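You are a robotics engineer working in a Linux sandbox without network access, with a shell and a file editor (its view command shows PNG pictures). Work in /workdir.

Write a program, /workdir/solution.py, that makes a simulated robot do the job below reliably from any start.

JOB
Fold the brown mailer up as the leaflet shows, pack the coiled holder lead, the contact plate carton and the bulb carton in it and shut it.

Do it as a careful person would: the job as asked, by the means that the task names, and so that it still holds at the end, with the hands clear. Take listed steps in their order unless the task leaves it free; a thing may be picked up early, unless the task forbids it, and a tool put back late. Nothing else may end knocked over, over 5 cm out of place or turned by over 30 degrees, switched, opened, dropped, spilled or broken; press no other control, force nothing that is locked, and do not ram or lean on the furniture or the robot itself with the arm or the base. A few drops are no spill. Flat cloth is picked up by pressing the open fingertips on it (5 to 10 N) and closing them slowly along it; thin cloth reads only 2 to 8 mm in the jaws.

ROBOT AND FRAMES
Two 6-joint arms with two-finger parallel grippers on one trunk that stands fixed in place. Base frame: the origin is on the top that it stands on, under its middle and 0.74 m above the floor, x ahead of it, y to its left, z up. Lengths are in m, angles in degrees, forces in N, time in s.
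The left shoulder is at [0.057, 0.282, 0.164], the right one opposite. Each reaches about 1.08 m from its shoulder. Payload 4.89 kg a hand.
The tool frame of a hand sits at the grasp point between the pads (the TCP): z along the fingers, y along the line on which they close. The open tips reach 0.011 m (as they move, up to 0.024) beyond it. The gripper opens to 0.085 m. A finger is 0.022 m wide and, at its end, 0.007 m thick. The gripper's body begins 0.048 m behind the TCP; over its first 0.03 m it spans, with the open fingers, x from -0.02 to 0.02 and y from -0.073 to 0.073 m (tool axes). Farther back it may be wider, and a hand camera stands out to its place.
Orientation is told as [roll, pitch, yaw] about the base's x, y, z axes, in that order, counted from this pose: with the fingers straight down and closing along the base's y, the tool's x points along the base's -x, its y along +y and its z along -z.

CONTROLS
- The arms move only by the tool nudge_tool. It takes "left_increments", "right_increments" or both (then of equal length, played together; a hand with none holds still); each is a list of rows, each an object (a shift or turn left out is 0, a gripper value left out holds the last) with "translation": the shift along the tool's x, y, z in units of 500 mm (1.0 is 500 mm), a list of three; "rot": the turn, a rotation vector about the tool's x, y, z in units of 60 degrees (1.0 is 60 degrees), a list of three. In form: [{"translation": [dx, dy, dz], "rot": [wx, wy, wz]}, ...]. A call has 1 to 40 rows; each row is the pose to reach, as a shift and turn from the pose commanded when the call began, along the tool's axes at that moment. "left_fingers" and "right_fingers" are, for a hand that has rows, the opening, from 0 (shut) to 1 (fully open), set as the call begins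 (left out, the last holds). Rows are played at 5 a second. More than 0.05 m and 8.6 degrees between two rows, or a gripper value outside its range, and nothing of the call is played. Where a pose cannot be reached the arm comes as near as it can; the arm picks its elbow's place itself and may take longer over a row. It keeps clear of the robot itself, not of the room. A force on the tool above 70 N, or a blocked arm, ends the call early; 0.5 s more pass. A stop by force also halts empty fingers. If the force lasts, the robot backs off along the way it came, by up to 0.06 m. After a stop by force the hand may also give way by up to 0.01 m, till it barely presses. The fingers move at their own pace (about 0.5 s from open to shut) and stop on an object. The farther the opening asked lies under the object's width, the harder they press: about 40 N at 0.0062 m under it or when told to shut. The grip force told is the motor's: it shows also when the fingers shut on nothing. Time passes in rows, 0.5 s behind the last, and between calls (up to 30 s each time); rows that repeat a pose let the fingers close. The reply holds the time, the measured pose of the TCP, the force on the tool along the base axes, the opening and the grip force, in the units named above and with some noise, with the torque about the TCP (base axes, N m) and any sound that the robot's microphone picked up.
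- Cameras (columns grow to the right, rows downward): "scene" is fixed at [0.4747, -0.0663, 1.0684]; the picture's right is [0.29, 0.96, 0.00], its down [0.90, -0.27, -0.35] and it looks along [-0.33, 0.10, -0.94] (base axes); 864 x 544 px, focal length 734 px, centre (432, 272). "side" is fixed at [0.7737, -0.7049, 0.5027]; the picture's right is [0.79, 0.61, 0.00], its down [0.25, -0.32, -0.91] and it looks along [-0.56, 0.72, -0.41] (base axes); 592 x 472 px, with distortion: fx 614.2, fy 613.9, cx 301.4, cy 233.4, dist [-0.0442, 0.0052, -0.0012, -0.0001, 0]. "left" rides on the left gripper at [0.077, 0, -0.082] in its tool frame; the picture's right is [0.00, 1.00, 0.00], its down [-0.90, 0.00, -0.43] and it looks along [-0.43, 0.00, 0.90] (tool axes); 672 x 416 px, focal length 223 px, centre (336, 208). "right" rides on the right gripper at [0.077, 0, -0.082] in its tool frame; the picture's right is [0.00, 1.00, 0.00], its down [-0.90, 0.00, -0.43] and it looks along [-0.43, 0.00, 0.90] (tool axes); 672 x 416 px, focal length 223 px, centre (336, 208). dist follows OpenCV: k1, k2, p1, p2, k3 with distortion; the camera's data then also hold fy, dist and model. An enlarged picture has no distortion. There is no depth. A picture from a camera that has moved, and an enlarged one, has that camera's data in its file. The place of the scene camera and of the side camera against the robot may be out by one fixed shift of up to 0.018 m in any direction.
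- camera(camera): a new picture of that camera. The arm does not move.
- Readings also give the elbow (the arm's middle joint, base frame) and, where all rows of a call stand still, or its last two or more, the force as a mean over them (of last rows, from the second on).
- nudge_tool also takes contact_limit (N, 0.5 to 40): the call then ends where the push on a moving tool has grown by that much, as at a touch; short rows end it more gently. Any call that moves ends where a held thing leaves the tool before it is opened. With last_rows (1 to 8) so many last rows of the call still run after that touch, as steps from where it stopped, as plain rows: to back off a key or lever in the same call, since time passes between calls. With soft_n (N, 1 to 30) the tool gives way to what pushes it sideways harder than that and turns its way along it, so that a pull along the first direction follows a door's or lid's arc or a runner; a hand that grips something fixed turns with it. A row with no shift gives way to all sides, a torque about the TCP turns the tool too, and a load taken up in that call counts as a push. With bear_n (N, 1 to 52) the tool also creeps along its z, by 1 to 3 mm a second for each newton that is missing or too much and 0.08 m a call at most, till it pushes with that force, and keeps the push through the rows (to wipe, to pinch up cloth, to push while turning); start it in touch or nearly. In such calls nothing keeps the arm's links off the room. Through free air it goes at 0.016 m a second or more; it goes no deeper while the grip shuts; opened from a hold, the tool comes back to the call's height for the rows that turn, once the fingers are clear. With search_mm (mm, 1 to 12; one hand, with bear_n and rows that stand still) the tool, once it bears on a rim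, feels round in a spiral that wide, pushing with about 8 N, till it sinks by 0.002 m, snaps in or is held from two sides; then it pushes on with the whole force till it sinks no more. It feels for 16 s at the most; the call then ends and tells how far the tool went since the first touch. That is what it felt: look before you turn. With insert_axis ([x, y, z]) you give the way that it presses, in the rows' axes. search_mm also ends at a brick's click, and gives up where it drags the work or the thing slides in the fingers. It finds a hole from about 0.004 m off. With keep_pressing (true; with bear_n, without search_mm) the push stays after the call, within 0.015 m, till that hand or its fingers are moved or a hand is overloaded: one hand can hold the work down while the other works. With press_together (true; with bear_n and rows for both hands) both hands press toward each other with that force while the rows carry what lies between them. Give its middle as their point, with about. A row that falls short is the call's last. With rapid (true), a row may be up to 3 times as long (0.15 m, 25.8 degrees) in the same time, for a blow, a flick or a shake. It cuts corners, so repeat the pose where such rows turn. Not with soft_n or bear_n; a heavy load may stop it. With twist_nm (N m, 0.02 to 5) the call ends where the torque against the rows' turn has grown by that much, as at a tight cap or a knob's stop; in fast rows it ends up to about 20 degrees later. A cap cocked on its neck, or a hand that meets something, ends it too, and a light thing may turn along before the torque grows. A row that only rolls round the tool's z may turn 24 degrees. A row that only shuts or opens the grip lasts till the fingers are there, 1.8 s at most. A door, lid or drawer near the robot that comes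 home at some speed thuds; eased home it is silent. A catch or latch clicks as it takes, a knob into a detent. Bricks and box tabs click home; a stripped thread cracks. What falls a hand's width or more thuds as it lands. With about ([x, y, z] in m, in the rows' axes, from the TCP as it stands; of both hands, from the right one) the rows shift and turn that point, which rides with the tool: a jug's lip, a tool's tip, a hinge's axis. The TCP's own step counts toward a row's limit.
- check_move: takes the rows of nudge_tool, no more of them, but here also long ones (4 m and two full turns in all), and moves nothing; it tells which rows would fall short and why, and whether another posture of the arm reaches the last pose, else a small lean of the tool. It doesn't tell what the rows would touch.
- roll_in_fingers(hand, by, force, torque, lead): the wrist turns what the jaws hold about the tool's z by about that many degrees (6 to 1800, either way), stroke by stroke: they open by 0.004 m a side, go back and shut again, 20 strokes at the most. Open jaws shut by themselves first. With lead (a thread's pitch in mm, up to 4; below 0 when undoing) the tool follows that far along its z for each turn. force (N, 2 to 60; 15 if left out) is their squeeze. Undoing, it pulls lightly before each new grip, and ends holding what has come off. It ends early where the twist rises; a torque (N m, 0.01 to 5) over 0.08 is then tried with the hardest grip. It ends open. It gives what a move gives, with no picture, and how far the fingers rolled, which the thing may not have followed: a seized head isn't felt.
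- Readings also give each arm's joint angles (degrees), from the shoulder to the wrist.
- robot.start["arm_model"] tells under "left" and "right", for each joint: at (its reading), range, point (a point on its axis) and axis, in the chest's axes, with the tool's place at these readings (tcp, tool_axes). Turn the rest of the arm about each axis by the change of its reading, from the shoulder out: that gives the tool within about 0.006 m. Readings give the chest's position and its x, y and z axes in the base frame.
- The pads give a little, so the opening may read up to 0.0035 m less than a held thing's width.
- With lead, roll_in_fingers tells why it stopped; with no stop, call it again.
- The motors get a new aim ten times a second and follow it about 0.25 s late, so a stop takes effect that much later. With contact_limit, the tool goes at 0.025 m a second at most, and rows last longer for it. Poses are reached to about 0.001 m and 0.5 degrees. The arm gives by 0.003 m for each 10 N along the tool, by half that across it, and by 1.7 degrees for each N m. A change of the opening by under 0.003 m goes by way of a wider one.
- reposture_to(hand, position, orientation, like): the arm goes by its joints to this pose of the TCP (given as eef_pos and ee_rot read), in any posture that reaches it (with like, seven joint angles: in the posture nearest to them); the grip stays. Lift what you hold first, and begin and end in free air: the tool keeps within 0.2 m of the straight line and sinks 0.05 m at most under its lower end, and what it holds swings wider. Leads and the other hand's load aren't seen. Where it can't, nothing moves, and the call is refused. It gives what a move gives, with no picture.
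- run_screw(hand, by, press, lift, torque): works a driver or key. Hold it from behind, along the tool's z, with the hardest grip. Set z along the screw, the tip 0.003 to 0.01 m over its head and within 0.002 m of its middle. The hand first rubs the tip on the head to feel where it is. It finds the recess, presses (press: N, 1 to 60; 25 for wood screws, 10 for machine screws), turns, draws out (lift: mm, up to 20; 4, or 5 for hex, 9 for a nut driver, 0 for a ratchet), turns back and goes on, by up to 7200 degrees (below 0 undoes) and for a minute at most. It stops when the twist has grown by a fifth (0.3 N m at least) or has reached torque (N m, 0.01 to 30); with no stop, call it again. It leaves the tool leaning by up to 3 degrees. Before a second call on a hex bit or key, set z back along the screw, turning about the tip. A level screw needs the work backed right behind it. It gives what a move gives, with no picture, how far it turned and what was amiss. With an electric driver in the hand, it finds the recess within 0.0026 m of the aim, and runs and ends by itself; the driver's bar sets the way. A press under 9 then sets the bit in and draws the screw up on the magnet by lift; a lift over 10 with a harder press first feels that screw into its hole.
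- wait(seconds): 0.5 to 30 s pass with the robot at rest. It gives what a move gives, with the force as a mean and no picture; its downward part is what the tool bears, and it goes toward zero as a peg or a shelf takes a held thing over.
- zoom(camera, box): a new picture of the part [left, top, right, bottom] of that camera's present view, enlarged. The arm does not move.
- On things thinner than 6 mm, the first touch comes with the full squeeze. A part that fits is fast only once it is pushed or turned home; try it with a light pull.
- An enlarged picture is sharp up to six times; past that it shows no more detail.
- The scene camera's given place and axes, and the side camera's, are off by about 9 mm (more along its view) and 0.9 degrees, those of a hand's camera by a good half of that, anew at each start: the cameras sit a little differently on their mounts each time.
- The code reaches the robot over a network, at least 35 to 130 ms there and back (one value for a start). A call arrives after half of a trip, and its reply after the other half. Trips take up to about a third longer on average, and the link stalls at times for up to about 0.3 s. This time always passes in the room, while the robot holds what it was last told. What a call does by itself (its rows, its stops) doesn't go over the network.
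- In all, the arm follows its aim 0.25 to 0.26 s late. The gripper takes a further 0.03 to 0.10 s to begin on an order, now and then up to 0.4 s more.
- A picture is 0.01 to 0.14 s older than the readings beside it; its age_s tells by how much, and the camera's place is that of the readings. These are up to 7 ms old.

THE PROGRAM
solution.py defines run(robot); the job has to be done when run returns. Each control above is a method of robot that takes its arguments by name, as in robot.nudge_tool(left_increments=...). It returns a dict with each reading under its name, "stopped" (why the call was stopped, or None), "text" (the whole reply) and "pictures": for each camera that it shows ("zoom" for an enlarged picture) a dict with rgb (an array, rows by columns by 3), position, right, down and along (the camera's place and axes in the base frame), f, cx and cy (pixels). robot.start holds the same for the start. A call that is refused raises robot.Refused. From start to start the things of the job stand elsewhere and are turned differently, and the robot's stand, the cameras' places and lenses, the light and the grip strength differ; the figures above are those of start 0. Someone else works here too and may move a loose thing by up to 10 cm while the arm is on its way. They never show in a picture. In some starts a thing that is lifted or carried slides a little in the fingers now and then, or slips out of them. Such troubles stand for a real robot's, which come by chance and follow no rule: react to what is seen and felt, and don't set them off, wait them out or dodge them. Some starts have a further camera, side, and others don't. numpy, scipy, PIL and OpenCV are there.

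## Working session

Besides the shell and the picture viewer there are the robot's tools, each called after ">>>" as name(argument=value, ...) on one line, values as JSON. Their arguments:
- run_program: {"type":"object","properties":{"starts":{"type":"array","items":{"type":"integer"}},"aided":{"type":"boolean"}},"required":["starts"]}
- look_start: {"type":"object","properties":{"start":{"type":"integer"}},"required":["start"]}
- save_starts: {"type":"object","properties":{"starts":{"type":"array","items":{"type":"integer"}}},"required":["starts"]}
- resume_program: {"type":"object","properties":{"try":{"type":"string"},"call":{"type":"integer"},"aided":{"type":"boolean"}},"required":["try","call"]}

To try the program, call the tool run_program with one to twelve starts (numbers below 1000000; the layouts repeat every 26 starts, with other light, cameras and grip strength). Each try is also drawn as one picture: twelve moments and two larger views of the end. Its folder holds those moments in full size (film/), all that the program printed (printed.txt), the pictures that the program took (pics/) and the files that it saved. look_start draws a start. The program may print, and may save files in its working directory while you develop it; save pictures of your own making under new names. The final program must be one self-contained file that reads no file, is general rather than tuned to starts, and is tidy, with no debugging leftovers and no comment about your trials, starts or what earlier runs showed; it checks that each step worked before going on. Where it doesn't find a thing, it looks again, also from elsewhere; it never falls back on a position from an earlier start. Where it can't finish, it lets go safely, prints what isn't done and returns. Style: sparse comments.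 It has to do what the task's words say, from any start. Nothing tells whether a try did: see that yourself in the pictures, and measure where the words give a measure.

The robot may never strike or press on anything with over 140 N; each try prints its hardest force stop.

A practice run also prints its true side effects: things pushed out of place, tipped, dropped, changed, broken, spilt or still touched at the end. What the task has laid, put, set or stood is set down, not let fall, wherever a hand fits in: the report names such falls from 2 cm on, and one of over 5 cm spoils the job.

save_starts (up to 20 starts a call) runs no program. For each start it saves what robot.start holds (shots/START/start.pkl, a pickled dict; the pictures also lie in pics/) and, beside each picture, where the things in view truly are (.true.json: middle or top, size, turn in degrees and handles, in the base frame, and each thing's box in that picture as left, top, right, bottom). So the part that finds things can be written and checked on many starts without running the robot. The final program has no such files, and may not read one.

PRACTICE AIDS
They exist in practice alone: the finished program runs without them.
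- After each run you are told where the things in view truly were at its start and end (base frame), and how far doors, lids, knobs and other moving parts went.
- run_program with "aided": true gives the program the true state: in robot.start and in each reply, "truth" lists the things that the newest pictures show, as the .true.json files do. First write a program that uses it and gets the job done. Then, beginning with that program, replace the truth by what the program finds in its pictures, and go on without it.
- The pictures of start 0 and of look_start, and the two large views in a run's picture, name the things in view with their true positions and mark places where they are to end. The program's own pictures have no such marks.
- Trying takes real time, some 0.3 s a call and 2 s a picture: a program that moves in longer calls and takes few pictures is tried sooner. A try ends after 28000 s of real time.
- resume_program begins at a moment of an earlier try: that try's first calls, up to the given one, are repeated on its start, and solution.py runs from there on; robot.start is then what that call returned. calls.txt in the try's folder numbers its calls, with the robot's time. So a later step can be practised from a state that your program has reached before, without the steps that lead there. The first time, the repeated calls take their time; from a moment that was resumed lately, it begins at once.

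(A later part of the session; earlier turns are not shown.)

>>> run_program(starts=[52016,57510,62972,68459,73946,79433,84920,90407,95894,101381,106868,112355])

```text
start 52016: the program ran to its end; ended at 780 s after 429 calls; force stops 1, the hardest at 70 N; side effects: none; picture: runs/081_start52016/film.png
truly, at the start (base frame, m): brown mailer middle [0.157, -0.097, 0.002], turned 67.0 degrees; coiled holder lead middle [0.29, -0.326, 0.009], turned -149.0 degrees; brown mailer inside top [0.154, -0.095, 0.003], turned 67.0 degrees; contact plate carton middle [0.094, 0.285, 0.01], turned -87.0 degrees; bulb carton middle [0.112, 0.203, 0.014], turned -55.0 degrees; brown mailer right inner wall middle [0.225, 0.061, 0.002], turned to -0.0 degrees (shut 90.0, open 0.0); brown mailer right front ear middle [0.269, -0.033, 0.002], turned to -0.0 degrees (shut 90.0, open 0.0); brown mailer right wall top middle [0.213, 0.034, 0.002], turned to -0.0 degrees (shut 90.0, open 0.0)
truly, at the end (base frame, m): brown mailer middle [0.271, 0.003, 0.002], turned 89.0 degrees; coiled holder lead middle [0.259, -0.036, 0.012], turned -165.0 degrees; brown mailer inside top [0.267, 0.003, 0.003], turned 89.0 degrees; contact plate carton middle [0.264, 0.047, 0.013], turned -1.0 degrees; bulb carton middle [0.265, 0.003, 0.017], turned -1.0 degrees; brown mailer right wall top middle [0.272, 0.083, 0.056], turned to 92.3 degrees (shut 90.0, open 0.0); brown mailer left wall top middle [0.27, -0.077, 0.057], turned to 88.0 degrees (shut 90.0, open 0.0); brown mailer right front ear middle [0.301, 0.083, 0.028], turned to 89.4 degrees (shut 90.0, open 0.0); brown mailer left front ear middle [0.3, -0.077, 0.028], turned to 89.8 degrees (shut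 90.0, open 0.0); brown mailer right outer wall middle [0.272, 0.086, 0.029], turned to 89.5 degrees (shut 90.0, open 0.0); brown mailer left outer wall middle [0.27, -0.081, 0.029], turned to 89.5 degrees (shut 90.0, open 0.0); brown mailer right inner wall middle [0.272, 0.079, 0.03], turned to 86.9 degrees (shut 90.0, open 0.0); brown mailer right lid wing middle [0.271, 0.074, 0.034], turned to 93.7 degrees (shut 90.0, open 0.0); brown mailer left inner wall middle [0.27, -0.074, 0.03], turned to 91.2 degrees (shut 90.0, open 0.0); brown mailer left lid wing middle [0.27, -0.068, 0.034], turned to 93.0 degrees (shut 90.0, open 0.0); brown mailer right back ear middle [0.243, 0.083, 0.027], turned to 89.5 degrees (shut 90.0, open 0.0)
truly, parts that move: brown mailer right inner wall turns from 90 (shut) to 0 (open) degrees: -0 at the start, -0.1 to 101.4 on the way, 86.9 at the end; brown mailer right front ear turns from 90 (shut) to 0 (open) degrees: -0 at the start, -14.6 to 172 on the way, 89.4 at the end; brown mailer right wall top turns from 90 (shut) to 0 (open) degrees: -0 at the start, -0.1 to 98.5 on the way, 92.3 at the end; brown mailer left front ear turns from 90 (shut) to 0 (open) degrees: -0 at the start, -14.6 to 172 on the way, 89.8 at the end; brown mailer front wall turns from 90 (shut) to 0 (open) degrees: 0 at the start, 0 to 143.4 on the way, 89 at the end; brown mailer left outer wall turns from 90 (shut) to 0 (open) degrees: -0 at the start, -1.8 to 91 on the way, 89.5 at the end; brown mailer left wall top turns from 90 (shut) to 0 (open) degrees: -0 at the start, -0 to 93.1 on the way, 88 at the end; brown mailer left inner wall turns from 90 (shut) to 0 (open) degrees: -0 at the start, -0.1 to 122.3 on the way, 91.2 at the end
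Trying to raise the front wall: the left hand was stopped in row 4 (right hand): the force on the tool passed its limit at 70 N (the readings are from after the stop).
The mailer is folded, packed and shut.

start 57510: the program ran to its end; ended at 725 s after 395 calls; force stops 0; side effects: none; picture: runs/081_start57510/film.png
truly, at the start (base frame, m): brown mailer middle [0.264, 0.007, 0.002], turned 84.0 degrees; coiled holder lead middle [0.217, -0.301, 0.009], turned -18.0 degrees; brown mailer inside top [0.26, 0.007, 0.003], turned 84.0 degrees; contact plate carton middle [0.139, 0.259, 0.01], turned 116.0 degrees; bulb carton middle [0.217, 0.304, 0.014], turned 92.0 degrees; brown mailer left front ear middle [0.33, -0.103, 0.002], turned to -0.0 degrees (shut 90.0, open 0.0); brown mailer front wall middle [0.342, -0.002, 0.002], turned to 0.0 degrees (shut 90.0, open 0.0); brown mailer right front ear middle [0.353, 0.1, 0.002], turned to -0.0 degrees (shut 90.0, open 0.0); brown mailer left outer wall middle [0.252, -0.103, 0.002], turned to -0.0 degrees (shut 90.0, open 0.0); brown mailer left wall top middle [0.249, -0.134, 0.002], turned to -0.0 degrees (shut 90.0, open 0.0); brown mailer left inner wall middle [0.246, -0.164, 0.002], turned to -0.0 degrees (shut 90.0, open 0.0)
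truly, at the end (base frame, m): brown mailer middle [0.271, 0.005, 0.002], turned 91.0 degrees; coiled holder lead middle [0.258, -0.032, 0.012], turned -30.0 degrees; brown mailer inside top [0.267, 0.005, 0.003], turned 91.0 degrees; contact plate carton middle [0.263, 0.049, 0.013], turned -179.0 degrees; bulb carton middle [0.266, 0.008, 0.017], turned -179.0 degrees; brown mailer right wall top middle [0.269, 0.086, 0.056], turned to 91.5 degrees (shut 90.0, open 0.0); brown mailer right front ear middle [0.298, 0.086, 0.028], turned to 89.4 degrees (shut 90.0, open 0.0); brown mailer left wall top middle [0.273, -0.075, 0.057], turned to 89.1 degrees (shut 90.0, open 0.0); brown mailer right outer wall middle [0.269, 0.089, 0.029], turned to 89.5 degrees (shut 90.0, open 0.0); brown mailer left front ear middle [0.303, -0.074, 0.028], turned to 89.5 degrees (shut 90.0, open 0.0); brown mailer right inner wall middle [0.269, 0.082, 0.03], turned to 87.7 degrees (shut 90.0, open 0.0); brown mailer right lid wing middle [0.269, 0.076, 0.035], turned to 93.7 degrees (shut 90.0, open 0.0); brown mailer left outer wall middle [0.273, -0.078, 0.029], turned to 89.5 degrees (shut 90.0, open 0.0); brown mailer left inner wall middle [0.273, -0.071, 0.03], turned to 90.1 degrees (shut 90.0, open 0.0); brown mailer left lid wing middle [0.272, -0.066, 0.035], turned to 92.4 degrees (shut 90.0, open 0.0); brown mailer right back ear middle [0.24, 0.085, 0.027], turned to 89.5 degrees (shut 90.0, open 0.0)
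truly, parts that move: brown mailer left front ear turns from 90 (shut) to 0 (open) degrees: -0 at the start, -14.2 to 167.4 on the way, 89.5 at the end; brown mailer front wall turns from 90 (shut) to 0 (open) degrees: 0 at the start, 0 to 143.2 on the way, 89 at the end; brown mailer right front ear turns from 90 (shut) to 0 (open) degrees: -0 at the start, -14.2 to 170.4 on the way, 89.4 at the end; brown mailer left outer wall turns from 90 (shut) to 0 (open) degrees: -0 at the start, -2.5 to 90.8 on the way, 89.5 at the end; brown mailer left wall top turns from 90 (shut) to 0 (open) degrees: -0 at the start, -1.2 to 93.3 on the way, 89.1 at the end; brown mailer left inner wall turns from 90 (shut) to 0 (open) degrees: -0 at the start, -0.6 to 115.9 on the way, 90.1 at the end; brown mailer left back ear turns from 90 (shut) to 0 (open) degrees: 0 at the start, -7.2 to 161 on the way, 89.5 at the end; brown mailer left lid wing turns from 90 (shut) to 0 (open) degrees: 0 at the start, -6.4 to 170.7 on the way, 92.4 at the end
The mailer is folded, packed and shut.

start 62972: the program ran to its end; ended at 751 s after 516 calls; force stops 0; side effects: none; picture: runs/081_start62972/film.png
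truly, at the start (base frame, m): brown mailer middle [0.179, -0.065, 0.002], turned 122.0 degrees; coiled holder lead middle [0.187, -0.32, 0.009], turned 152.0 degrees; brown mailer inside top [0.176, -0.068, 0.003], turned 122.0 degrees; contact plate carton middle [0.07, 0.237, 0.01], turned 53.0 degrees; bulb carton middle [0.168, 0.298, 0.014], turned -129.0 degrees; brown mailer left front ear middle [0.299, -0.112, 0.002], turned to -0.0 degrees (shut 90.0, open 0.0); brown mailer left inner wall middle [0.27, -0.212, 0.002], turned to -0.0 degrees (shut 90.0, open 0.0); brown mailer left wall top middle [0.254, -0.186, 0.002], turned to -0.0 degrees (shut 90.0, open 0.0); brown mailer left outer wall middle [0.238, -0.16, 0.002], turned to -0.0 degrees (shut 90.0, open 0.0); brown mailer front wall middle [0.246, -0.024, 0.002], turned to 0.0 degrees (shut 90.0, open 0.0); brown mailer left back ear middle [0.167, -0.193, 0.002], turned to 0.0 degrees (shut 90.0, open 0.0)
truly, at the end (base frame, m): brown mailer middle [0.271, 0.002, 0.002], turned 91.0 degrees; coiled holder lead middle [0.259, -0.035, 0.012], turned 125.0 degrees; brown mailer inside top [0.267, 0.001, 0.003], turned 91.0 degrees; contact plate carton middle [0.261, 0.049, 0.013], turned -176.0 degrees; bulb carton middle [0.264, 0.006, 0.017], turned -179.0 degrees; brown mailer right wall top middle [0.269, 0.082, 0.056], turned to 91.3 degrees (shut 90.0, open 0.0); brown mailer left wall top middle [0.272, -0.079, 0.057], turned to 87.8 degrees (shut 90.0, open 0.0); brown mailer right front ear middle [0.298, 0.082, 0.027], turned to 89.5 degrees (shut 90.0, open 0.0); brown mailer left front ear middle [0.301, -0.078, 0.027], turned to 90.0 degrees (shut 90.0, open 0.0); brown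 mailer right outer wall middle [0.269, 0.085, 0.029], turned to 89.5 degrees (shut 90.0, open 0.0); brown mailer left outer wall middle [0.272, -0.082, 0.029], turned to 89.5 degrees (shut 90.0, open 0.0); brown mailer right inner wall middle [0.269, 0.078, 0.03], turned to 88.0 degrees (shut 90.0, open 0.0); brown mailer left inner wall middle [0.272, -0.075, 0.03], turned to 91.4 degrees (shut 90.0, open 0.0); brown mailer right lid wing middle [0.267, 0.072, 0.035], turned to 94.4 degrees (shut 90.0, open 0.0); brown mailer left lid wing middle [0.27, -0.069, 0.035], turned to 93.8 degrees (shut 90.0, open 0.0); brown mailer right back ear middle [0.24, 0.081, 0.028], turned to 89.4 degrees (shut 90.0, open 0.0)
truly, parts that move: brown mailer left front ear turns from 90 (shut) to 0 (open) degrees: -0 at the start, -16.3 to 170.6 on the way, 90 at the end; brown mailer left inner wall turns from 90 (shut) to 0 (open) degrees: -0 at the start, -0 to 119.9 on the way, 91.4 at the end; brown mailer left wall top turns from 90 (shut) to 0 (open) degrees: -0 at the start, -0 to 91 on the way, 87.8 at the end; brown mailer left outer wall turns from 90 (shut) to 0 (open) degrees: -0 at the start, -2.4 to 90.9 on the way, 89.5 at the end; brown mailer front wall turns from 90 (shut) to 0 (open) degrees: 0 at the start, 0 to 143.8 on the way, 90.7 at the end; brown mailer left back ear turns from 90 (shut) to 0 (open) degrees: 0 at the start, -6.3 to 160.8 on the way, 89.9 at the end; brown mailer left lid wing turns from 90 (shut) to 0 (open) degrees: 0 at the start, -6.8 to 170.7 on the way, 93.8 at the end; brown mailer back wall turns from 90 (shut) to 0 (open) degrees: -0 at the start, -0 to 139.1 on the way, 89.8 at the end
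The mailer is folded, packed and shut.

start 68459: the program ran to its end; ended at 738 s after 399 calls; force stops 0; side effects: none; picture: runs/081_start68459/film.png
truly, at the start (base frame, m): brown mailer middle [0.17, -0.016, 0.002], turned 74.0 degrees; coiled holder lead middle [0.194, -0.362, 0.009], turned 33.0 degrees; brown mailer inside top [0.166, -0.015, 0.003], turned 74.0 degrees; contact plate carton middle [0.072, 0.267, 0.01], turned 50.0 degrees; bulb carton middle [0.176, 0.249, 0.014], turned 115.0 degrees; brown mailer front wall middle [0.245, -0.038, 0.002], turned to 0.0 degrees (shut 90.0, open 0.0); brown mailer right front ear middle [0.272, 0.061, 0.002], turned to -0.0 degrees (shut 90.0, open 0.0); brown mailer left front ear middle [0.217, -0.136, 0.002], turned to -0.0 degrees (shut 90.0, open 0.0)
truly, at the end (base frame, m): brown mailer middle [0.218, 0.001, 0.002], turned 91.0 degrees; coiled holder lead middle [0.205, -0.038, 0.012], turned 20.0 degrees; brown mailer inside top [0.214, 0.001, 0.003], turned 91.0 degrees; contact plate carton middle [0.21, 0.045, 0.013], turned 0.0 degrees; bulb carton middle [0.214, 0.001, 0.017], turned -179.0 degrees; brown mailer right front ear middle [0.247, 0.081, 0.028], turned to 89.4 degrees (shut 90.0, open 0.0); brown mailer right wall top middle [0.218, 0.081, 0.056], turned to 91.9 degrees (shut 90.0, open 0.0); brown mailer left front ear middle [0.249, -0.079, 0.028], turned to 89.8 degrees (shut 90.0, open 0.0); brown mailer left wall top middle [0.219, -0.079, 0.057], turned to 90.4 degrees (shut 90.0, open 0.0); brown mailer right outer wall middle [0.218, 0.084, 0.029], turned to 89.5 degrees (shut 90.0, open 0.0); brown mailer left outer wall middle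 [0.219, -0.083, 0.029], turned to 89.5 degrees (shut 90.0, open 0.0); brown mailer right inner wall middle [0.218, 0.077, 0.03], turned to 87.3 degrees (shut 90.0, open 0.0); brown mailer left inner wall middle [0.219, -0.075, 0.03], turned to 88.8 degrees (shut 90.0, open 0.0); brown mailer right lid wing middle [0.217, 0.072, 0.035], turned to 92.2 degrees (shut 90.0, open 0.0); brown mailer left lid wing middle [0.219, -0.069, 0.035], turned to 95.0 degrees (shut 90.0, open 0.0); brown mailer right back ear middle [0.189, 0.081, 0.027], turned to 89.4 degrees (shut 90.0, open 0.0)
truly, parts that move: brown mailer front wall turns from 90 (shut) to 0 (open) degrees: 0 at the start, 0 to 142.9 on the way, 89 at the end; brown mailer right front ear turns from 90 (shut) to 0 (open) degrees: -0 at the start, -13.4 to 172 on the way, 89.4 at the end; brown mailer left front ear turns from 90 (shut) to 0 (open) degrees: -0 at the start, -13.4 to 170 on the way, 89.8 at the end; brown mailer left inner wall turns from 90 (shut) to 0 (open) degrees: -0 at the start, -0 to 109.8 on the way, 88.8 at the end; brown mailer left wall top turns from 90 (shut) to 0 (open) degrees: -0 at the start, -0 to 92.3 on the way, 90.4 at the end; brown mailer left outer wall turns from 90 (shut) to 0 (open) degrees: -0 at the start, -2.3 to 90.9 on the way, 89.5 at the end; brown mailer left back ear turns from 90 (shut) to 0 (open) degrees: 0 at the start, -7.1 to 161.5 on the way, 89.8 at the end; brown mailer back wall turns from 90 (shut) to 0 (open) degrees: -0 at the start, -0 to 139.6 on the way, 91.4 at the end
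The mailer is folded, packed and shut.

start 73946: the program ran to its end; ended at 718 s after 377 calls; force stops 0; side effects: none; picture: runs/081_start73946/film.png
truly, at the start (base frame, m): brown mailer middle [0.246, 0.024, 0.002], turned 99.0 degrees; coiled holder lead middle [0.192, -0.298, 0.009], turned -116.0 degrees; brown mailer inside top [0.242, 0.023, 0.003], turned 99.0 degrees; contact plate carton middle [0.249, 0.278, 0.01], turned 173.0 degrees; bulb carton middle [0.107, 0.242, 0.014], turned -30.0 degrees; brown mailer left front ear middle [0.338, -0.066, 0.002], turned to -0.0 degrees (shut 90.0, open 0.0); brown mailer front wall middle [0.324, 0.035, 0.002], turned to 0.0 degrees (shut 90.0, open 0.0); brown mailer left inner wall middle [0.272, -0.146, 0.002], turned to -0.0 degrees (shut 90.0, open 0.0); brown mailer left wall top middle [0.267, -0.117, 0.002], turned to -0.0 degrees (shut 90.0, open 0.0); brown mailer left outer wall middle [0.263, -0.086, 0.002], turned to -0.0 degrees (shut 90.0, open 0.0); brown mailer right front ear middle [0.308, 0.136, 0.002], turned to -0.0 degrees (shut 90.0, open 0.0)
truly, at the end (base frame, m): brown mailer middle [0.274, 0.002, 0.002], turned 90.0 degrees; coiled holder lead middle [0.26, -0.035, 0.012], turned -154.0 degrees; brown mailer inside top [0.27, 0.002, 0.003], turned 90.0 degrees; contact plate carton middle [0.264, 0.048, 0.013], turned -179.0 degrees; bulb carton middle [0.267, 0.006, 0.017], turned 0.0 degrees; brown mailer right wall top middle [0.274, 0.083, 0.056], turned to 91.2 degrees (shut 90.0, open 0.0); brown mailer right front ear middle [0.303, 0.082, 0.028], turned to 89.5 degrees (shut 90.0, open 0.0); brown mailer left wall top middle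 [0.274, -0.078, 0.057], turned to 89.8 degrees (shut 90.0, open 0.0); brown mailer right outer wall middle [0.274, 0.086, 0.029], turned to 89.5 degrees (shut 90.0, open 0.0); brown mailer left front ear middle [0.303, -0.078, 0.028], turned to 89.6 degrees (shut 90.0, open 0.0); brown mailer right inner wall middle [0.274, 0.079, 0.03], turned to 88.1 degrees (shut 90.0, open 0.0); brown mailer left outer wall middle [0.274, -0.081, 0.029], turned to 89.5 degrees (shut 90.0, open 0.0); brown mailer right lid wing middle [0.272, 0.073, 0.034], turned to 93.0 degrees (shut 90.0, open 0.0); brown mailer left inner wall middle [0.274, -0.074, 0.03], turned to 89.5 degrees (shut 90.0, open 0.0); brown mailer left lid wing middle [0.272, -0.068, 0.035], turned to 94.3 degrees (shut 90.0, open 0.0); brown mailer right back ear middle [0.245, 0.082, 0.027], turned to 89.5 degrees (shut 90.0, open 0.0)
truly, parts that move: brown mailer left front ear turns from 90 (shut) to 0 (open) degrees: -0 at the start, -14.6 to 171.1 on the way, 89.6 at the end; brown mailer front wall turns from 90 (shut) to 0 (open) degrees: 0 at the start, 0 to 143.4 on the way, 89.8 at the end; brown mailer left inner wall turns from 90 (shut) to 0 (open) degrees: -0 at the start, -0 to 110.1 on the way, 89.5 at the end; brown mailer left wall top turns from 90 (shut) to 0 (open) degrees: -0 at the start, -0 to 93.6 on the way, 89.8 at the end; brown mailer left outer wall turns from 90 (shut) to 0 (open) degrees: -0 at the start, -2.5 to 90.9 on the way, 89.5 at the end; brown mailer right front ear turns from 90 (shut) to 0 (open) degrees: -0 at the start, -14.6 to 171.6 on the way, 89.5 at the end; brown mailer left back ear turns from 90 (shut) to 0 (open) degrees: 0 at the start, -6.1 to 155.8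 on the way, 89.4 at the end; brown mailer left lid wing turns from 90 (shut) to 0 (open) degrees: 0 at the start, -6.1 to 168.9 on the way, 94.3 at the end
The mailer is folded, packed and shut.

start 79433: the program ran to its end; ended at 780 s after 457 calls; force stops 0; side effects: none; picture: runs/081_start79433/film.png
truly, at the start (base frame, m): brown mailer middle [0.197, 0.097, 0.002], turned 111.0 degrees; coiled holder lead middle [0.021, -0.194, 0.009], turned -16.0 degrees; brown mailer inside top [0.193, 0.096, 0.003], turned 111.0 degrees; contact plate carton middle [0.019, 0.272, 0.01], turned -164.0 degrees; bulb carton middle [0.187, 0.359, 0.014], turned -138.0 degrees; brown mailer left front ear middle [0.306, 0.029, 0.002], turned to -0.0 degrees (shut 90.0, open 0.0); brown mailer front wall middle [0.27, 0.125, 0.002], turned to 0.0 degrees (shut 90.0, open 0.0); brown mailer left outer wall middle [0.237, -0.006, 0.002], turned to -0.0 degrees (shut 90.0, open 0.0); brown mailer left wall top middle [0.248, -0.035, 0.002], turned to -0.0 degrees (shut 90.0, open 0.0); brown mailer left inner wall middle [0.258, -0.063, 0.002], turned to -0.0 degrees (shut 90.0, open 0.0); brown mailer right front ear middle [0.233, 0.22, 0.002], turned to -0.0 degrees (shut 90.0, open 0.0); brown mailer right inner wall middle [0.135, 0.258, 0.002], turned to -0.0 degrees (shut 90.0, open 0.0); brown mailer right wall top middle [0.146, 0.23, 0.002], turned to -0.0 degrees (shut 90.0, open 0.0); brown mailer right outer wall middle [0.157, 0.201, 0.002], turned to -0.0 degrees (shut 90.0, open 0.0); brown mailer left back ear middle [0.161, -0.026, 0.002], turned to 0.0 degrees (shut 90.0, open 0.0); brown mailer back wall middle [0.123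, 0.069, 0.002], turned to -0.0 degrees (shut 90.0, open 0.0)
truly, at the end (base frame, m): brown mailer middle [0.222, 0.002, 0.002], turned 89.0 degrees; coiled holder lead middle [0.207, -0.036, 0.012], turned -63.0 degrees; brown mailer inside top [0.218, 0.002, 0.003], turned 89.0 degrees; contact plate carton middle [0.213, 0.047, 0.013], turned -179.0 degrees; bulb carton middle [0.216, 0.004, 0.017], turned 178.0 degrees; brown mailer right front ear middle [0.253, 0.081, 0.028], turned to 89.5 degrees (shut 90.0, open 0.0); brown mailer right wall top middle [0.223, 0.082, 0.056], turned to 92.5 degrees (shut 90.0, open 0.0); brown mailer left front ear middle [0.251, -0.079, 0.028], turned to 89.5 degrees (shut 90.0, open 0.0); brown mailer left wall top middle [0.221, -0.079, 0.057], turned to 90.6 degrees (shut 90.0, open 0.0); brown mailer right outer wall middle [0.223, 0.085, 0.029], turned to 89.5 degrees (shut 90.0, open 0.0); brown mailer right inner wall middle [0.223, 0.078, 0.03], turned to 86.8 degrees (shut 90.0, open 0.0); brown mailer left outer wall middle [0.221, -0.082, 0.029], turned to 89.5 degrees (shut 90.0, open 0.0); brown mailer right lid wing middle [0.223, 0.072, 0.035], turned to 95.2 degrees (shut 90.0, open 0.0); brown mailer left inner wall middle [0.221, -0.075, 0.03], turned to 88.7 degrees (shut 90.0, open 0.0); brown mailer left lid wing middle [0.221, -0.069, 0.035], turned to 93.9 degrees (shut 90.0, open 0.0); brown mailer right back ear middle [0.195, 0.082, 0.027], turned to 89.5 degrees (shut 90.0, open 0.0)
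truly, parts that move: brown mailer left front ear turns from 90 (shut) to 0 (open) degrees: -0 at the start, -16.8 to 172 on the way, 89.5 at the end; brown mailer front wall turns from 90 (shut) to 0 (open) degrees: 0 at the start, 0 to 144 on the way, 89 at the end; brown mailer left outer wall turns from 90 (shut) to 0 (open) degrees: -0 at the start, -2.4 to 90.9 on the way, 89.5 at the end; brown mailer left wall top turns from 90 (shut) to 0 (open) degrees: -0 at the start, -0 to 92.2 on the way, 90.6 at the end; brown mailer left inner wall turns from 90 (shut) to 0 (open) degrees: -0 at the start, -0 to 109.8 on the way, 88.7 at the end; brown mailer right front ear turns from 90 (shut) to 0 (open) degrees: -0 at the start, -16.8 to 170.7 on the way, 89.5 at the end; brown mailer right inner wall turns from 90 (shut) to 0 (open) degrees: -0 at the start, -0 to 108.9 on the way, 86.8 at the end; brown mailer right wall top turns from 90 (shut) to 0 (open) degrees: -0 at the start, -0 to 98.6 on the way, 92.5 at the end
The mailer is folded, packed and shut.

start 84920: the program ran to its end; ended at 775 s after 437 calls; force stops 0; side effects: none; picture: runs/081_start84920/film.png
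truly, at the start (base frame, m): brown mailer middle [0.259, -0.023, 0.002], turned 94.0 degrees; coiled holder lead middle [0.03, -0.291, 0.009], turned 111.0 degrees; brown mailer inside top [0.255, -0.023, 0.003], turned 94.0 degrees; contact plate carton middle [0.097, 0.138, 0.01], turned 83.0 degrees; bulb carton middle [0.023, 0.099, 0.014], turned 46.0 degrees; brown mailer right front ear middle [0.329, 0.085, 0.002], turned to -0.0 degrees (shut 90.0, open 0.0); brown mailer front wall middle [0.338, -0.017, 0.002], turned to 0.0 degrees (shut 90.0, open 0.0); brown mailer left front ear middle [0.344, -0.119, 0.002], turned to -0.0 degrees (shut 90.0, open 0.0); brown mailer left inner wall middle [0.272, -0.194, 0.002], turned to -0.0 degrees (shut 90.0, open 0.0); brown mailer right outer wall middle [0.251, 0.088, 0.002], turned to -0.0 degrees (shut 90.0, open 0.0); brown mailer right wall top middle [0.249, 0.119, 0.002], turned to -0.0 degrees (shut 90.0, open 0.0); brown mailer left wall top middle [0.27, -0.164, 0.002], turned to -0.0 degrees (shut 90.0, open 0.0); brown mailer right inner wall middle [0.247, 0.149, 0.002], turned to -0.0 degrees (shut 90.0, open 0.0); brown mailer left outer wall middle [0.267, -0.134, 0.002], turned to -0.0 degrees (shut 90.0, open 0.0)
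truly, at the end (base frame, m): brown mailer middle [0.27, 0.003, 0.002], turned 90.0 degrees; coiled holder lead middle [0.255, -0.036, 0.012], turned 25.0 degrees; brown mailer inside top [0.266, 0.003, 0.003], turned 90.0 degrees; contact plate carton middle [0.261, 0.047, 0.013], turned -178.0 degrees; bulb carton middle [0.264, 0.004, 0.017], turned 0.0 degrees; brown mailer right wall top middle [0.27, 0.084, 0.056], turned to 91.1 degrees (shut 90.0, open 0.0); brown mailer right front ear middle [0.3, 0.083, 0.028], turned to 89.4 degrees (shut 90.0, open 0.0); brown mailer left wall top middle [0.27, -0.077, 0.057], turned to 89.6 degrees (shut 90.0, open 0.0); brown mailer right outer wall middle [0.27, 0.087, 0.029], turned to 89.5 degrees (shut 90.0, open 0.0); brown mailer left front ear middle [0.299, -0.077, 0.028], turned to 89.5 degrees (shut 90.0, open 0.0); brown mailer right inner wall middle [0.27, 0.08, 0.03], turned to 88.2 degrees (shut 90.0, open 0.0); brown mailer left outer wall middle [0.27, -0.08, 0.029], turned to 89.5 degrees (shut 90.0, open 0.0); brown mailer right lid wing middle [0.27, 0.074, 0.035], turned to 92.9 degrees (shut 90.0, open 0.0); brown mailer left inner wall middle [0.27, -0.073, 0.03], turned to 89.6 degrees (shut 90.0, open 0.0); brown mailer left lid wing middle [0.269, -0.068, 0.035], turned to 93.3 degrees (shut 90.0, open 0.0); brown mailer right back ear middle [0.242, 0.084, 0.027], turned to 89.4 degrees (shut 90.0, open 0.0)
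truly, parts that move: brown mailer right front ear turns from 90 (shut) to 0 (open) degrees: -0 at the start, -14 to 172 on the way, 89.4 at the end; brown mailer front wall turns from 90 (shut) to 0 (open) degrees: 0 at the start, 0 to 143.2 on the way, 89 at the end; brown mailer left front ear turns from 90 (shut) to 0 (open) degrees: -0 at the start, -14 to 172 on the way, 89.5 at the end; brown mailer left inner wall turns from 90 (shut) to 0 (open) degrees: -0 at the start, -0.1 to 114.1 on the way, 89.6 at the end; brown mailer right outer wall turns from 90 (shut) to 0 (open) degrees: -0 at the start, -0 to 90.8 on the way, 89.5 at the end; brown mailer right wall top turns from 90 (shut) to 0 (open) degrees: -0 at the start, -0 to 98.8 on the way, 91.1 at the end; brown mailer left wall top turns from 90 (shut) to 0 (open) degrees: -0 at the start, -0.5 to 93.5 on the way, 89.6 at the end; brown mailer right inner wall turns from 90 (shut) to 0 (open) degrees: -0 at the start, -0 to 109 on the way, 88.2 at the end
The mailer is folded, packed and shut.

start 90407: the program ran to its end; ended at 691 s after 372 calls; force stops 0; side effects: none; picture: runs/081_start90407/film.png
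truly, at the start (base frame, m): brown mailer middle [0.242, -0.051, 0.002], turned 62.0 degrees; coiled holder lead middle [0.259, -0.324, 0.009], turned 60.0 degrees; brown mailer inside top [0.239, -0.049, 0.003], turned 62.0 degrees; contact plate carton middle [0.009, 0.147, 0.01], turned -115.0 degrees; bulb carton middle [0.169, 0.234, 0.014], turned -176.0 degrees; brown mailer right inner wall middle [0.324, 0.101, 0.002], turned to -0.0 degrees (shut 90.0, open 0.0); brown mailer right wall top middle [0.309, 0.074, 0.002], turned to -0.0 degrees (shut 90.0, open 0.0); brown mailer right front ear middle [0.359, 0.003, 0.002], turned to -0.0 degrees (shut 90.0, open 0.0); brown mailer right outer wall middle [0.295, 0.047, 0.002], turned to -0.0 degrees (shut 90.0, open 0.0); brown mailer front wall middle [0.312, -0.088, 0.002], turned to 0.0 degrees (shut 90.0, open 0.0); brown mailer left front ear middle [0.262, -0.178, 0.002], turned to -0.0 degrees (shut 90.0, open 0.0)
truly, at the end (base frame, m): brown mailer middle [0.269, 0.002, 0.002], turned 90.0 degrees; coiled holder lead middle [0.255, -0.036, 0.012], turned 45.0 degrees; brown mailer inside top [0.265, 0.002, 0.003], turned 90.0 degrees; contact plate carton middle [0.26, 0.046, 0.013], turned -180.0 degrees; bulb carton middle [0.265, 0.006, 0.017], turned 179.0 degrees; brown mailer right wall top middle [0.269, 0.082, 0.056], turned to 91.5 degrees (shut 90.0, open 0.0); brown mailer left wall top middle [0.268, -0.078, 0.057], turned to 89.6 degrees (shut 90.0, open 0.0); brown mailer right front ear middle [0.298, 0.082, 0.028], turned to 89.4 degrees (shut 90.0, open 0.0); brown mailer left front ear middle [0.298, -0.078, 0.028], turned to 89.5 degrees (shut 90.0, open 0.0); brown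 mailer right outer wall middle [0.269, 0.085, 0.029], turned to 89.5 degrees (shut 90.0, open 0.0); brown mailer left outer wall middle [0.268, -0.082, 0.029], turned to 89.5 degrees (shut 90.0, open 0.0); brown mailer right inner wall middle [0.269, 0.078, 0.03], turned to 87.8 degrees (shut 90.0, open 0.0); brown mailer right lid wing middle [0.268, 0.073, 0.034], turned to 92.9 degrees (shut 90.0, open 0.0); brown mailer left inner wall middle [0.268, -0.074, 0.03], turned to 89.6 degrees (shut 90.0, open 0.0); brown mailer left lid wing middle [0.268, -0.069, 0.034], turned to 92.8 degrees (shut 90.0, open 0.0); brown mailer right back ear middle [0.24, 0.082, 0.027], turned to 89.5 degrees (shut 90.0, open 0.0)
truly, parts that move: brown mailer right inner wall turns from 90 (shut) to 0 (open) degrees: -0 at the start, -0 to 108.4 on the way, 87.8 at the end; brown mailer right wall top turns from 90 (shut) to 0 (open) degrees: -0 at the start, -0 to 98.6 on the way, 91.5 at the end; brown mailer right front ear turns from 90 (shut) to 0 (open) degrees: -0 at the start, -14 to 172 on the way, 89.4 at the end; brown mailer right outer wall turns from 90 (shut) to 0 (open) degrees: -0 at the start, -0 to 90.8 on the way, 89.5 at the end; brown mailer front wall turns from 90 (shut) to 0 (open) degrees: 0 at the start, 0 to 143.2 on the way, 89 at the end; brown mailer left front ear turns from 90 (shut) to 0 (open) degrees: -0 at the start, -14 to 170.6 on the way, 89.5 at the end; brown mailer left wall top turns from 90 (shut) to 0 (open) degrees: -0 at the start, -0 to 93.7 on the way, 89.6 at the end; brown mailer left outer wall turns from 90 (shut) to 0 (open) degrees: -0 at the start, -1.9 to 90.9 on the way, 89.5 at the end
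The mailer is folded, packed and shut.

start 95894: the program ran to its end; ended at 778 s after 468 calls; force stops 0; side effects: none; picture: runs/081_start95894/film.png
truly, at the start (base frame, m): brown mailer middle [0.195, -0.016, 0.002], turned 119.0 degrees; coiled holder lead middle [0.074, -0.258, 0.009], turned 42.0 degrees; brown mailer inside top [0.192, -0.018, 0.003], turned 119.0 degrees; contact plate carton middle [0.212, 0.272, 0.01], turned 13.0 degrees; bulb carton middle [-0.003, 0.142, 0.014], turned -106.0 degrees; brown mailer left front ear middle [0.313, -0.067, 0.002], turned to -0.0 degrees (shut 90.0, open 0.0); brown mailer left inner wall middle [0.28, -0.165, 0.002], turned to -0.0 degrees (shut 90.0, open 0.0); brown mailer left wall top middle [0.265, -0.139, 0.002], turned to -0.0 degrees (shut 90.0, open 0.0); brown mailer left outer wall middle [0.25, -0.112, 0.002], turned to -0.0 degrees (shut 90.0, open 0.0)
truly, at the end (base frame, m): brown mailer middle [0.269, 0.004, 0.002], turned 90.0 degrees; coiled holder lead middle [0.258, -0.035, 0.012], turned -16.0 degrees; brown mailer inside top [0.265, 0.004, 0.003], turned 90.0 degrees; contact plate carton middle [0.258, 0.048, 0.013], turned 0.0 degrees; bulb carton middle [0.264, 0.004, 0.017], turned 1.0 degrees; brown mailer right wall top middle [0.269, 0.084, 0.056], turned to 91.5 degrees (shut 90.0, open 0.0); brown mailer right front ear middle [0.298, 0.084, 0.028], turned to 89.5 degrees (shut 90.0, open 0.0); brown mailer left wall top middle [0.269, -0.077, 0.057], turned to 89.5 degrees (shut 90.0, open 0.0); brown mailer right outer wall middle [0.269, 0.087, 0.029], turned to 89.5 degrees (shut 90.0, open 0.0); brown mailer left front ear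 middle [0.298, -0.076, 0.028], turned to 89.8 degrees (shut 90.0, open 0.0); brown mailer right inner wall middle [0.269, 0.08, 0.03], turned to 87.7 degrees (shut 90.0, open 0.0); brown mailer left outer wall middle [0.269, -0.08, 0.029], turned to 89.5 degrees (shut 90.0, open 0.0); brown mailer right lid wing middle [0.268, 0.074, 0.035], turned to 93.9 degrees (shut 90.0, open 0.0); brown mailer left inner wall middle [0.269, -0.073, 0.03], turned to 89.8 degrees (shut 90.0, open 0.0); brown mailer left lid wing middle [0.268, -0.067, 0.035], turned to 94.4 degrees (shut 90.0, open 0.0); brown mailer right back ear middle [0.24, 0.084, 0.027], turned to 89.5 degrees (shut 90.0, open 0.0)
truly, parts that move: brown mailer left front ear turns from 90 (shut) to 0 (open) degrees: -0 at the start, -14.4 to 170.4 on the way, 89.8 at the end; brown mailer left inner wall turns from 90 (shut) to 0 (open) degrees: -0 at the start, -0 to 110.3 on the way, 89.8 at the end; brown mailer left wall top turns from 90 (shut) to 0 (open) degrees: -0 at the start, -0.2 to 92.2 on the way, 89.5 at the end; brown mailer left outer wall turns from 90 (shut) to 0 (open) degrees: -0 at the start, -2.5 to 91 on the way, 89.5 at the end; brown mailer left back ear turns from 90 (shut) to 0 (open) degrees: 0 at the start, -7.7 to 161.9 on the way, 89.8 at the end; brown mailer left lid wing turns from 90 (shut) to 0 (open) degrees: 0 at the start, -4.2 to 168.3 on the way, 94.4 at the end; brown mailer front wall turns from 90 (shut) to 0 (open) degrees: 0 at the start, 0 to 143.4 on the way, 89.2 at the end; brown mailer back wall turns from 90 (shut) to 0 (open) degrees: -0 at the start, -0 to 140.8 on the way, 91.2 at the end
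The mailer is folded, packed and shut.

start 101381: the program ran to its end; ended at 763 s after 411 calls; force stops 0; side effects: none; picture: runs/081_start101381/film.png
truly, at the start (base frame, m): brown mailer middle [0.157, 0.05, 0.002], turned 123.0 degrees; coiled holder lead middle [0.204, -0.221, 0.009], turned 160.0 degrees; brown mailer inside top [0.154, 0.048, 0.003], turned 123.0 degrees; contact plate carton middle [0.258, 0.231, 0.01], turned -82.0 degrees; bulb carton middle [0.103, 0.306, 0.014], turned -99.0 degrees
truly, at the end (base frame, m): brown mailer middle [0.271, 0.003, 0.002], turned 90.0 degrees; coiled holder lead middle [0.258, -0.035, 0.012], turned 135.0 degrees; brown mailer inside top [0.267, 0.003, 0.003], turned 90.0 degrees; contact plate carton middle [0.262, 0.048, 0.013], turned -1.0 degrees; bulb carton middle [0.268, 0.004, 0.017], turned 0.0 degrees; brown mailer right wall top middle [0.272, 0.083, 0.057], turned to 90.4 degrees (shut 90.0, open 0.0); brown mailer left wall top middle [0.271, -0.077, 0.057], turned to 90.1 degrees (shut 90.0, open 0.0); brown mailer right front ear middle [0.301, 0.083, 0.028], turned to 89.5 degrees (shut 90.0, open 0.0); brown mailer left front ear middle [0.3, -0.077, 0.028], turned to 89.5 degrees (shut 90.0, open 0.0); brown mailer right outer wall middle [0.272, 0.087, 0.029], turned to 89.5 degrees (shut 90.0, open 0.0); brown mailer left outer wall middle [0.27, -0.08, 0.029], turned to 89.5 degrees (shut 90.0, open 0.0); brown mailer right inner wall middle [0.272, 0.079, 0.03], turned to 88.8 degrees (shut 90.0, open 0.0); brown mailer right lid wing middle [0.272, 0.074, 0.036], turned to 94.0 degrees (shut 90.0, open 0.0); brown mailer left inner wall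 middle [0.271, -0.073, 0.03], turned to 89.2 degrees (shut 90.0, open 0.0); brown mailer left lid wing middle [0.27, -0.067, 0.036], turned to 94.4 degrees (shut 90.0, open 0.0); brown mailer right back ear middle [0.243, 0.083, 0.027], turned to 89.5 degrees (shut 90.0, open 0.0)
truly, parts that move: brown mailer left inner wall turns from 90 (shut) to 0 (open) degrees: -0 at the start, -0 to 112.6 on the way, 89.2 at the end; brown mailer left wall top turns from 90 (shut) to 0 (open) degrees: -0 at the start, -0.5 to 93.8 on the way, 90.1 at the end; brown mailer left outer wall turns from 90 (shut) to 0 (open) degrees: -0 at the start, -2.6 to 90.9 on the way, 89.5 at the end; brown mailer left back ear turns from 90 (shut) to 0 (open) degrees: 0 at the start, -7.3 to 156.3 on the way, 89.4 at the end; brown mailer left front ear turns from 90 (shut) to 0 (open) degrees: -0 at the start, -12.4 to 172 on the way, 89.5 at the end; brown mailer left lid wing turns from 90 (shut) to 0 (open) degrees: 0 at the start, -7.5 to 171.4 on the way, 94.4 at the end; brown mailer back wall turns from 90 (shut) to 0 (open) degrees: -0 at the start, -0 to 140 on the way, 91.4 at the end; brown mailer front wall turns from 90 (shut) to 0 (open) degrees: 0 at the start, 0 to 142.4 on the way, 89 at the end
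The mailer is folded, packed and shut.

start 106868: the program ran to its end; ended at 756 s after 421 calls; force stops 0; side effects: none; picture: runs/081_start106868/film.png
truly, at the start (base frame, m): brown mailer middle [0.217, -0.008, 0.002], turned 94.0 degrees; coiled holder lead middle [0.235, -0.31, 0.009], turned 139.0 degrees; brown mailer inside top [0.213, -0.008, 0.003], turned 94.0 degrees; contact plate carton middle [0.072, 0.213, 0.01], turned 41.0 degrees; bulb carton middle [0.227, 0.257, 0.014], turned 71.0 degrees; brown mailer left front ear middle [0.302, -0.104, 0.002], turned to -0.0 degrees (shut 90.0, open 0.0); brown mailer front wall middle [0.296, -0.002, 0.002], turned to 0.0 degrees (shut 90.0, open 0.0); brown mailer left wall top middle [0.227, -0.149, 0.002], turned to -0.0 degrees (shut 90.0, open 0.0); brown mailer left outer wall middle [0.225, -0.118, 0.002], turned to -0.0 degrees (shut 90.0, open 0.0); brown mailer left inner wall middle [0.229, -0.179, 0.002], turned to -0.0 degrees (shut 90.0, open 0.0); brown mailer right front ear middle [0.287, 0.1, 0.002], turned to -0.0 degrees (shut 90.0, open 0.0)
truly, at the end (base frame, m): brown mailer middle [0.272, 0.001, 0.002], turned 90.0 degrees; coiled holder lead middle [0.26, -0.036, 0.012], turned 126.0 degrees; brown mailer inside top [0.268, 0.001, 0.003], turned 90.0 degrees; contact plate carton middle [0.262, 0.043, 0.013], turned 6.0 degrees; bulb carton middle [0.268, 0.004, 0.017], turned 0.0 degrees; brown mailer right wall top middle [0.272, 0.081, 0.057], turned to 90.5 degrees (shut 90.0, open 0.0); brown mailer left wall top middle [0.272, -0.079, 0.057], turned to 90.1 degrees (shut 90.0, open 0.0); brown mailer right front ear middle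 [0.301, 0.081, 0.028], turned to 89.5 degrees (shut 90.0, open 0.0); brown mailer left front ear middle [0.301, -0.079, 0.028], turned to 89.8 degrees (shut 90.0, open 0.0); brown mailer right outer wall middle [0.272, 0.085, 0.029], turned to 89.5 degrees (shut 90.0, open 0.0); brown mailer left outer wall middle [0.272, -0.082, 0.029], turned to 89.5 degrees (shut 90.0, open 0.0); brown mailer right inner wall middle [0.272, 0.078, 0.03], turned to 88.8 degrees (shut 90.0, open 0.0); brown mailer right lid wing middle [0.272, 0.072, 0.035], turned to 93.7 degrees (shut 90.0, open 0.0); brown mailer left inner wall middle [0.272, -0.075, 0.03], turned to 89.1 degrees (shut 90.0, open 0.0); brown mailer left lid wing middle [0.271, -0.069, 0.035], turned to 94.3 degrees (shut 90.0, open 0.0); brown mailer right back ear middle [0.243, 0.081, 0.027], turned to 89.4 degrees (shut 90.0, open 0.0)
truly, parts that move: brown mailer left front ear turns from 90 (shut) to 0 (open) degrees: -0 at the start, -14.5 to 171.3 on the way, 89.8 at the end; brown mailer front wall turns from 90 (shut) to 0 (open) degrees: 0 at the start, 0 to 143.4 on the way, 89 at the end; brown mailer left wall top turns from 90 (shut) to 0 (open) degrees: -0 at the start, -1.6 to 92.9 on the way, 90.1 at the end; brown mailer left outer wall turns from 90 (shut) to 0 (open) degrees: -0 at the start, -2.4 to 91 on the way, 89.5 at the end; brown mailer left inner wall turns from 90 (shut) to 0 (open) degrees: -0 at the start, -0.9 to 109.7 on the way, 89.1 at the end; brown mailer right front ear turns from 90 (shut) to 0 (open) degrees: -0 at the start, -14.5 to 172 on the way, 89.5 at the end; brown mailer left back ear turns from 90 (shut) to 0 (open) degrees: 0 at the start, -6.2 to 166.9 on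 the way, 89.8 at the end; brown mailer left lid wing turns from 90 (shut) to 0 (open) degrees: 0 at the start, -9 to 169.1 on the way, 94.3 at the end
The mailer is folded, packed and shut.

start 112355: the program ran to its end; ended at 749 s after 415 calls; force stops 0; side effects: none; picture: runs/081_start112355/film.png
truly, at the start (base frame, m): brown mailer middle [0.158, -0.027, 0.002], turned 79.0 degrees; coiled holder lead middle [0.014, -0.274, 0.009], turned -178.0 degrees; brown mailer inside top [0.154, -0.027, 0.003], turned 79.0 degrees; contact plate carton middle [0.22, 0.241, 0.01], turned -70.0 degrees; bulb carton middle [0.122, 0.244, 0.014], turned -101.0 degrees; brown mailer front wall middle [0.235, -0.042, 0.002], turned to 0.0 degrees (shut 90.0, open 0.0); brown mailer right front ear middle [0.254, 0.058, 0.002], turned to -0.0 degrees (shut 90.0, open 0.0); brown mailer left front ear middle [0.215, -0.143, 0.002], turned to -0.0 degrees (shut 90.0, open 0.0)
truly, at the end (base frame, m): brown mailer middle [0.22, 0.002, 0.002], turned 90.0 degrees; coiled holder lead middle [0.207, -0.036, 0.012], turned 107.0 degrees; brown mailer inside top [0.216, 0.002, 0.003], turned 90.0 degrees; contact plate carton middle [0.21, 0.046, 0.013], turned 0.0 degrees; bulb carton middle [0.213, 0.004, 0.017], turned 0.0 degrees; brown mailer right front ear middle [0.249, 0.082, 0.028], turned to 89.5 degrees (shut 90.0, open 0.0); brown mailer right wall top middle [0.22, 0.082, 0.056], turned to 93.2 degrees (shut 90.0, open 0.0); brown mailer left front ear middle [0.249, -0.078, 0.028], turned to 89.9 degrees (shut 90.0, open 0.0); brown mailer left wall top middle [0.22, -0.078, 0.056], turned to 91.7 degrees (shut 90.0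, open 0.0); brown mailer right outer wall middle [0.22, 0.085, 0.029], turned to 89.5 degrees (shut 90.0, open 0.0); brown mailer left outer wall middle [0.22, -0.082, 0.029], turned to 89.5 degrees (shut 90.0, open 0.0); brown mailer right inner wall middle [0.22, 0.078, 0.029], turned to 86.1 degrees (shut 90.0, open 0.0); brown mailer right lid wing middle [0.219, 0.072, 0.035], turned to 94.4 degrees (shut 90.0, open 0.0); brown mailer left inner wall middle [0.22, -0.075, 0.03], turned to 87.5 degrees (shut 90.0, open 0.0); brown mailer left lid wing middle [0.219, -0.069, 0.034], turned to 93.9 degrees (shut 90.0, open 0.0); brown mailer right back ear middle [0.191, 0.082, 0.027], turned to 89.5 degrees (shut 90.0, open 0.0)
truly, parts that move: brown mailer front wall turns from 90 (shut) to 0 (open) degrees: 0 at the start, 0 to 143.4 on the way, 89 at the end; brown mailer right front ear turns from 90 (shut) to 0 (open) degrees: -0 at the start, -14.6 to 172 on the way, 89.5 at the end; brown mailer left front ear turns from 90 (shut) to 0 (open) degrees: -0 at the start, -14.6 to 169.5 on the way, 89.9 at the end; brown mailer left inner wall turns from 90 (shut) to 0 (open) degrees: -0 at the start, -0 to 109.3 on the way, 87.5 at the end; brown mailer left wall top turns from 90 (shut) to 0 (open) degrees: -0 at the start, -0 to 94.3 on the way, 91.7 at the end; brown mailer left outer wall turns from 90 (shut) to 0 (open) degrees: -0 at the start, -2.5 to 90.8 on the way, 89.5 at the end; brown mailer left back ear turns from 90 (shut) to 0 (open) degrees: 0 at the start, -7.3 to 158.4 on the way, 89.8 at the end; brown mailer back wall turns from 90 (shut) to 0 (open) degrees: -0 at the start, -0 to 140.5 on the way, 91.4 at the end
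The mailer is folded, packed and shut.
```

```bash
cd /workdir
ls runs/081_start52016 runs/081_start52016/film; ls runs/081_start52016/pics | tail -4
```

```text
runs/081_start52016:
calls.txt
film
film.png
pics
printed.txt
solution.py

runs/081_start52016/film:
00_0s.png
01_26s.png
02_65s.png
03_89s.png
04_113s.png
05_139s.png
06_229s.png
07_316s.png
08_395s.png
09_494s.png
10_684s.png
11_780s.png
476_left.json
476_left.png
477_right.json
477_right.png
```

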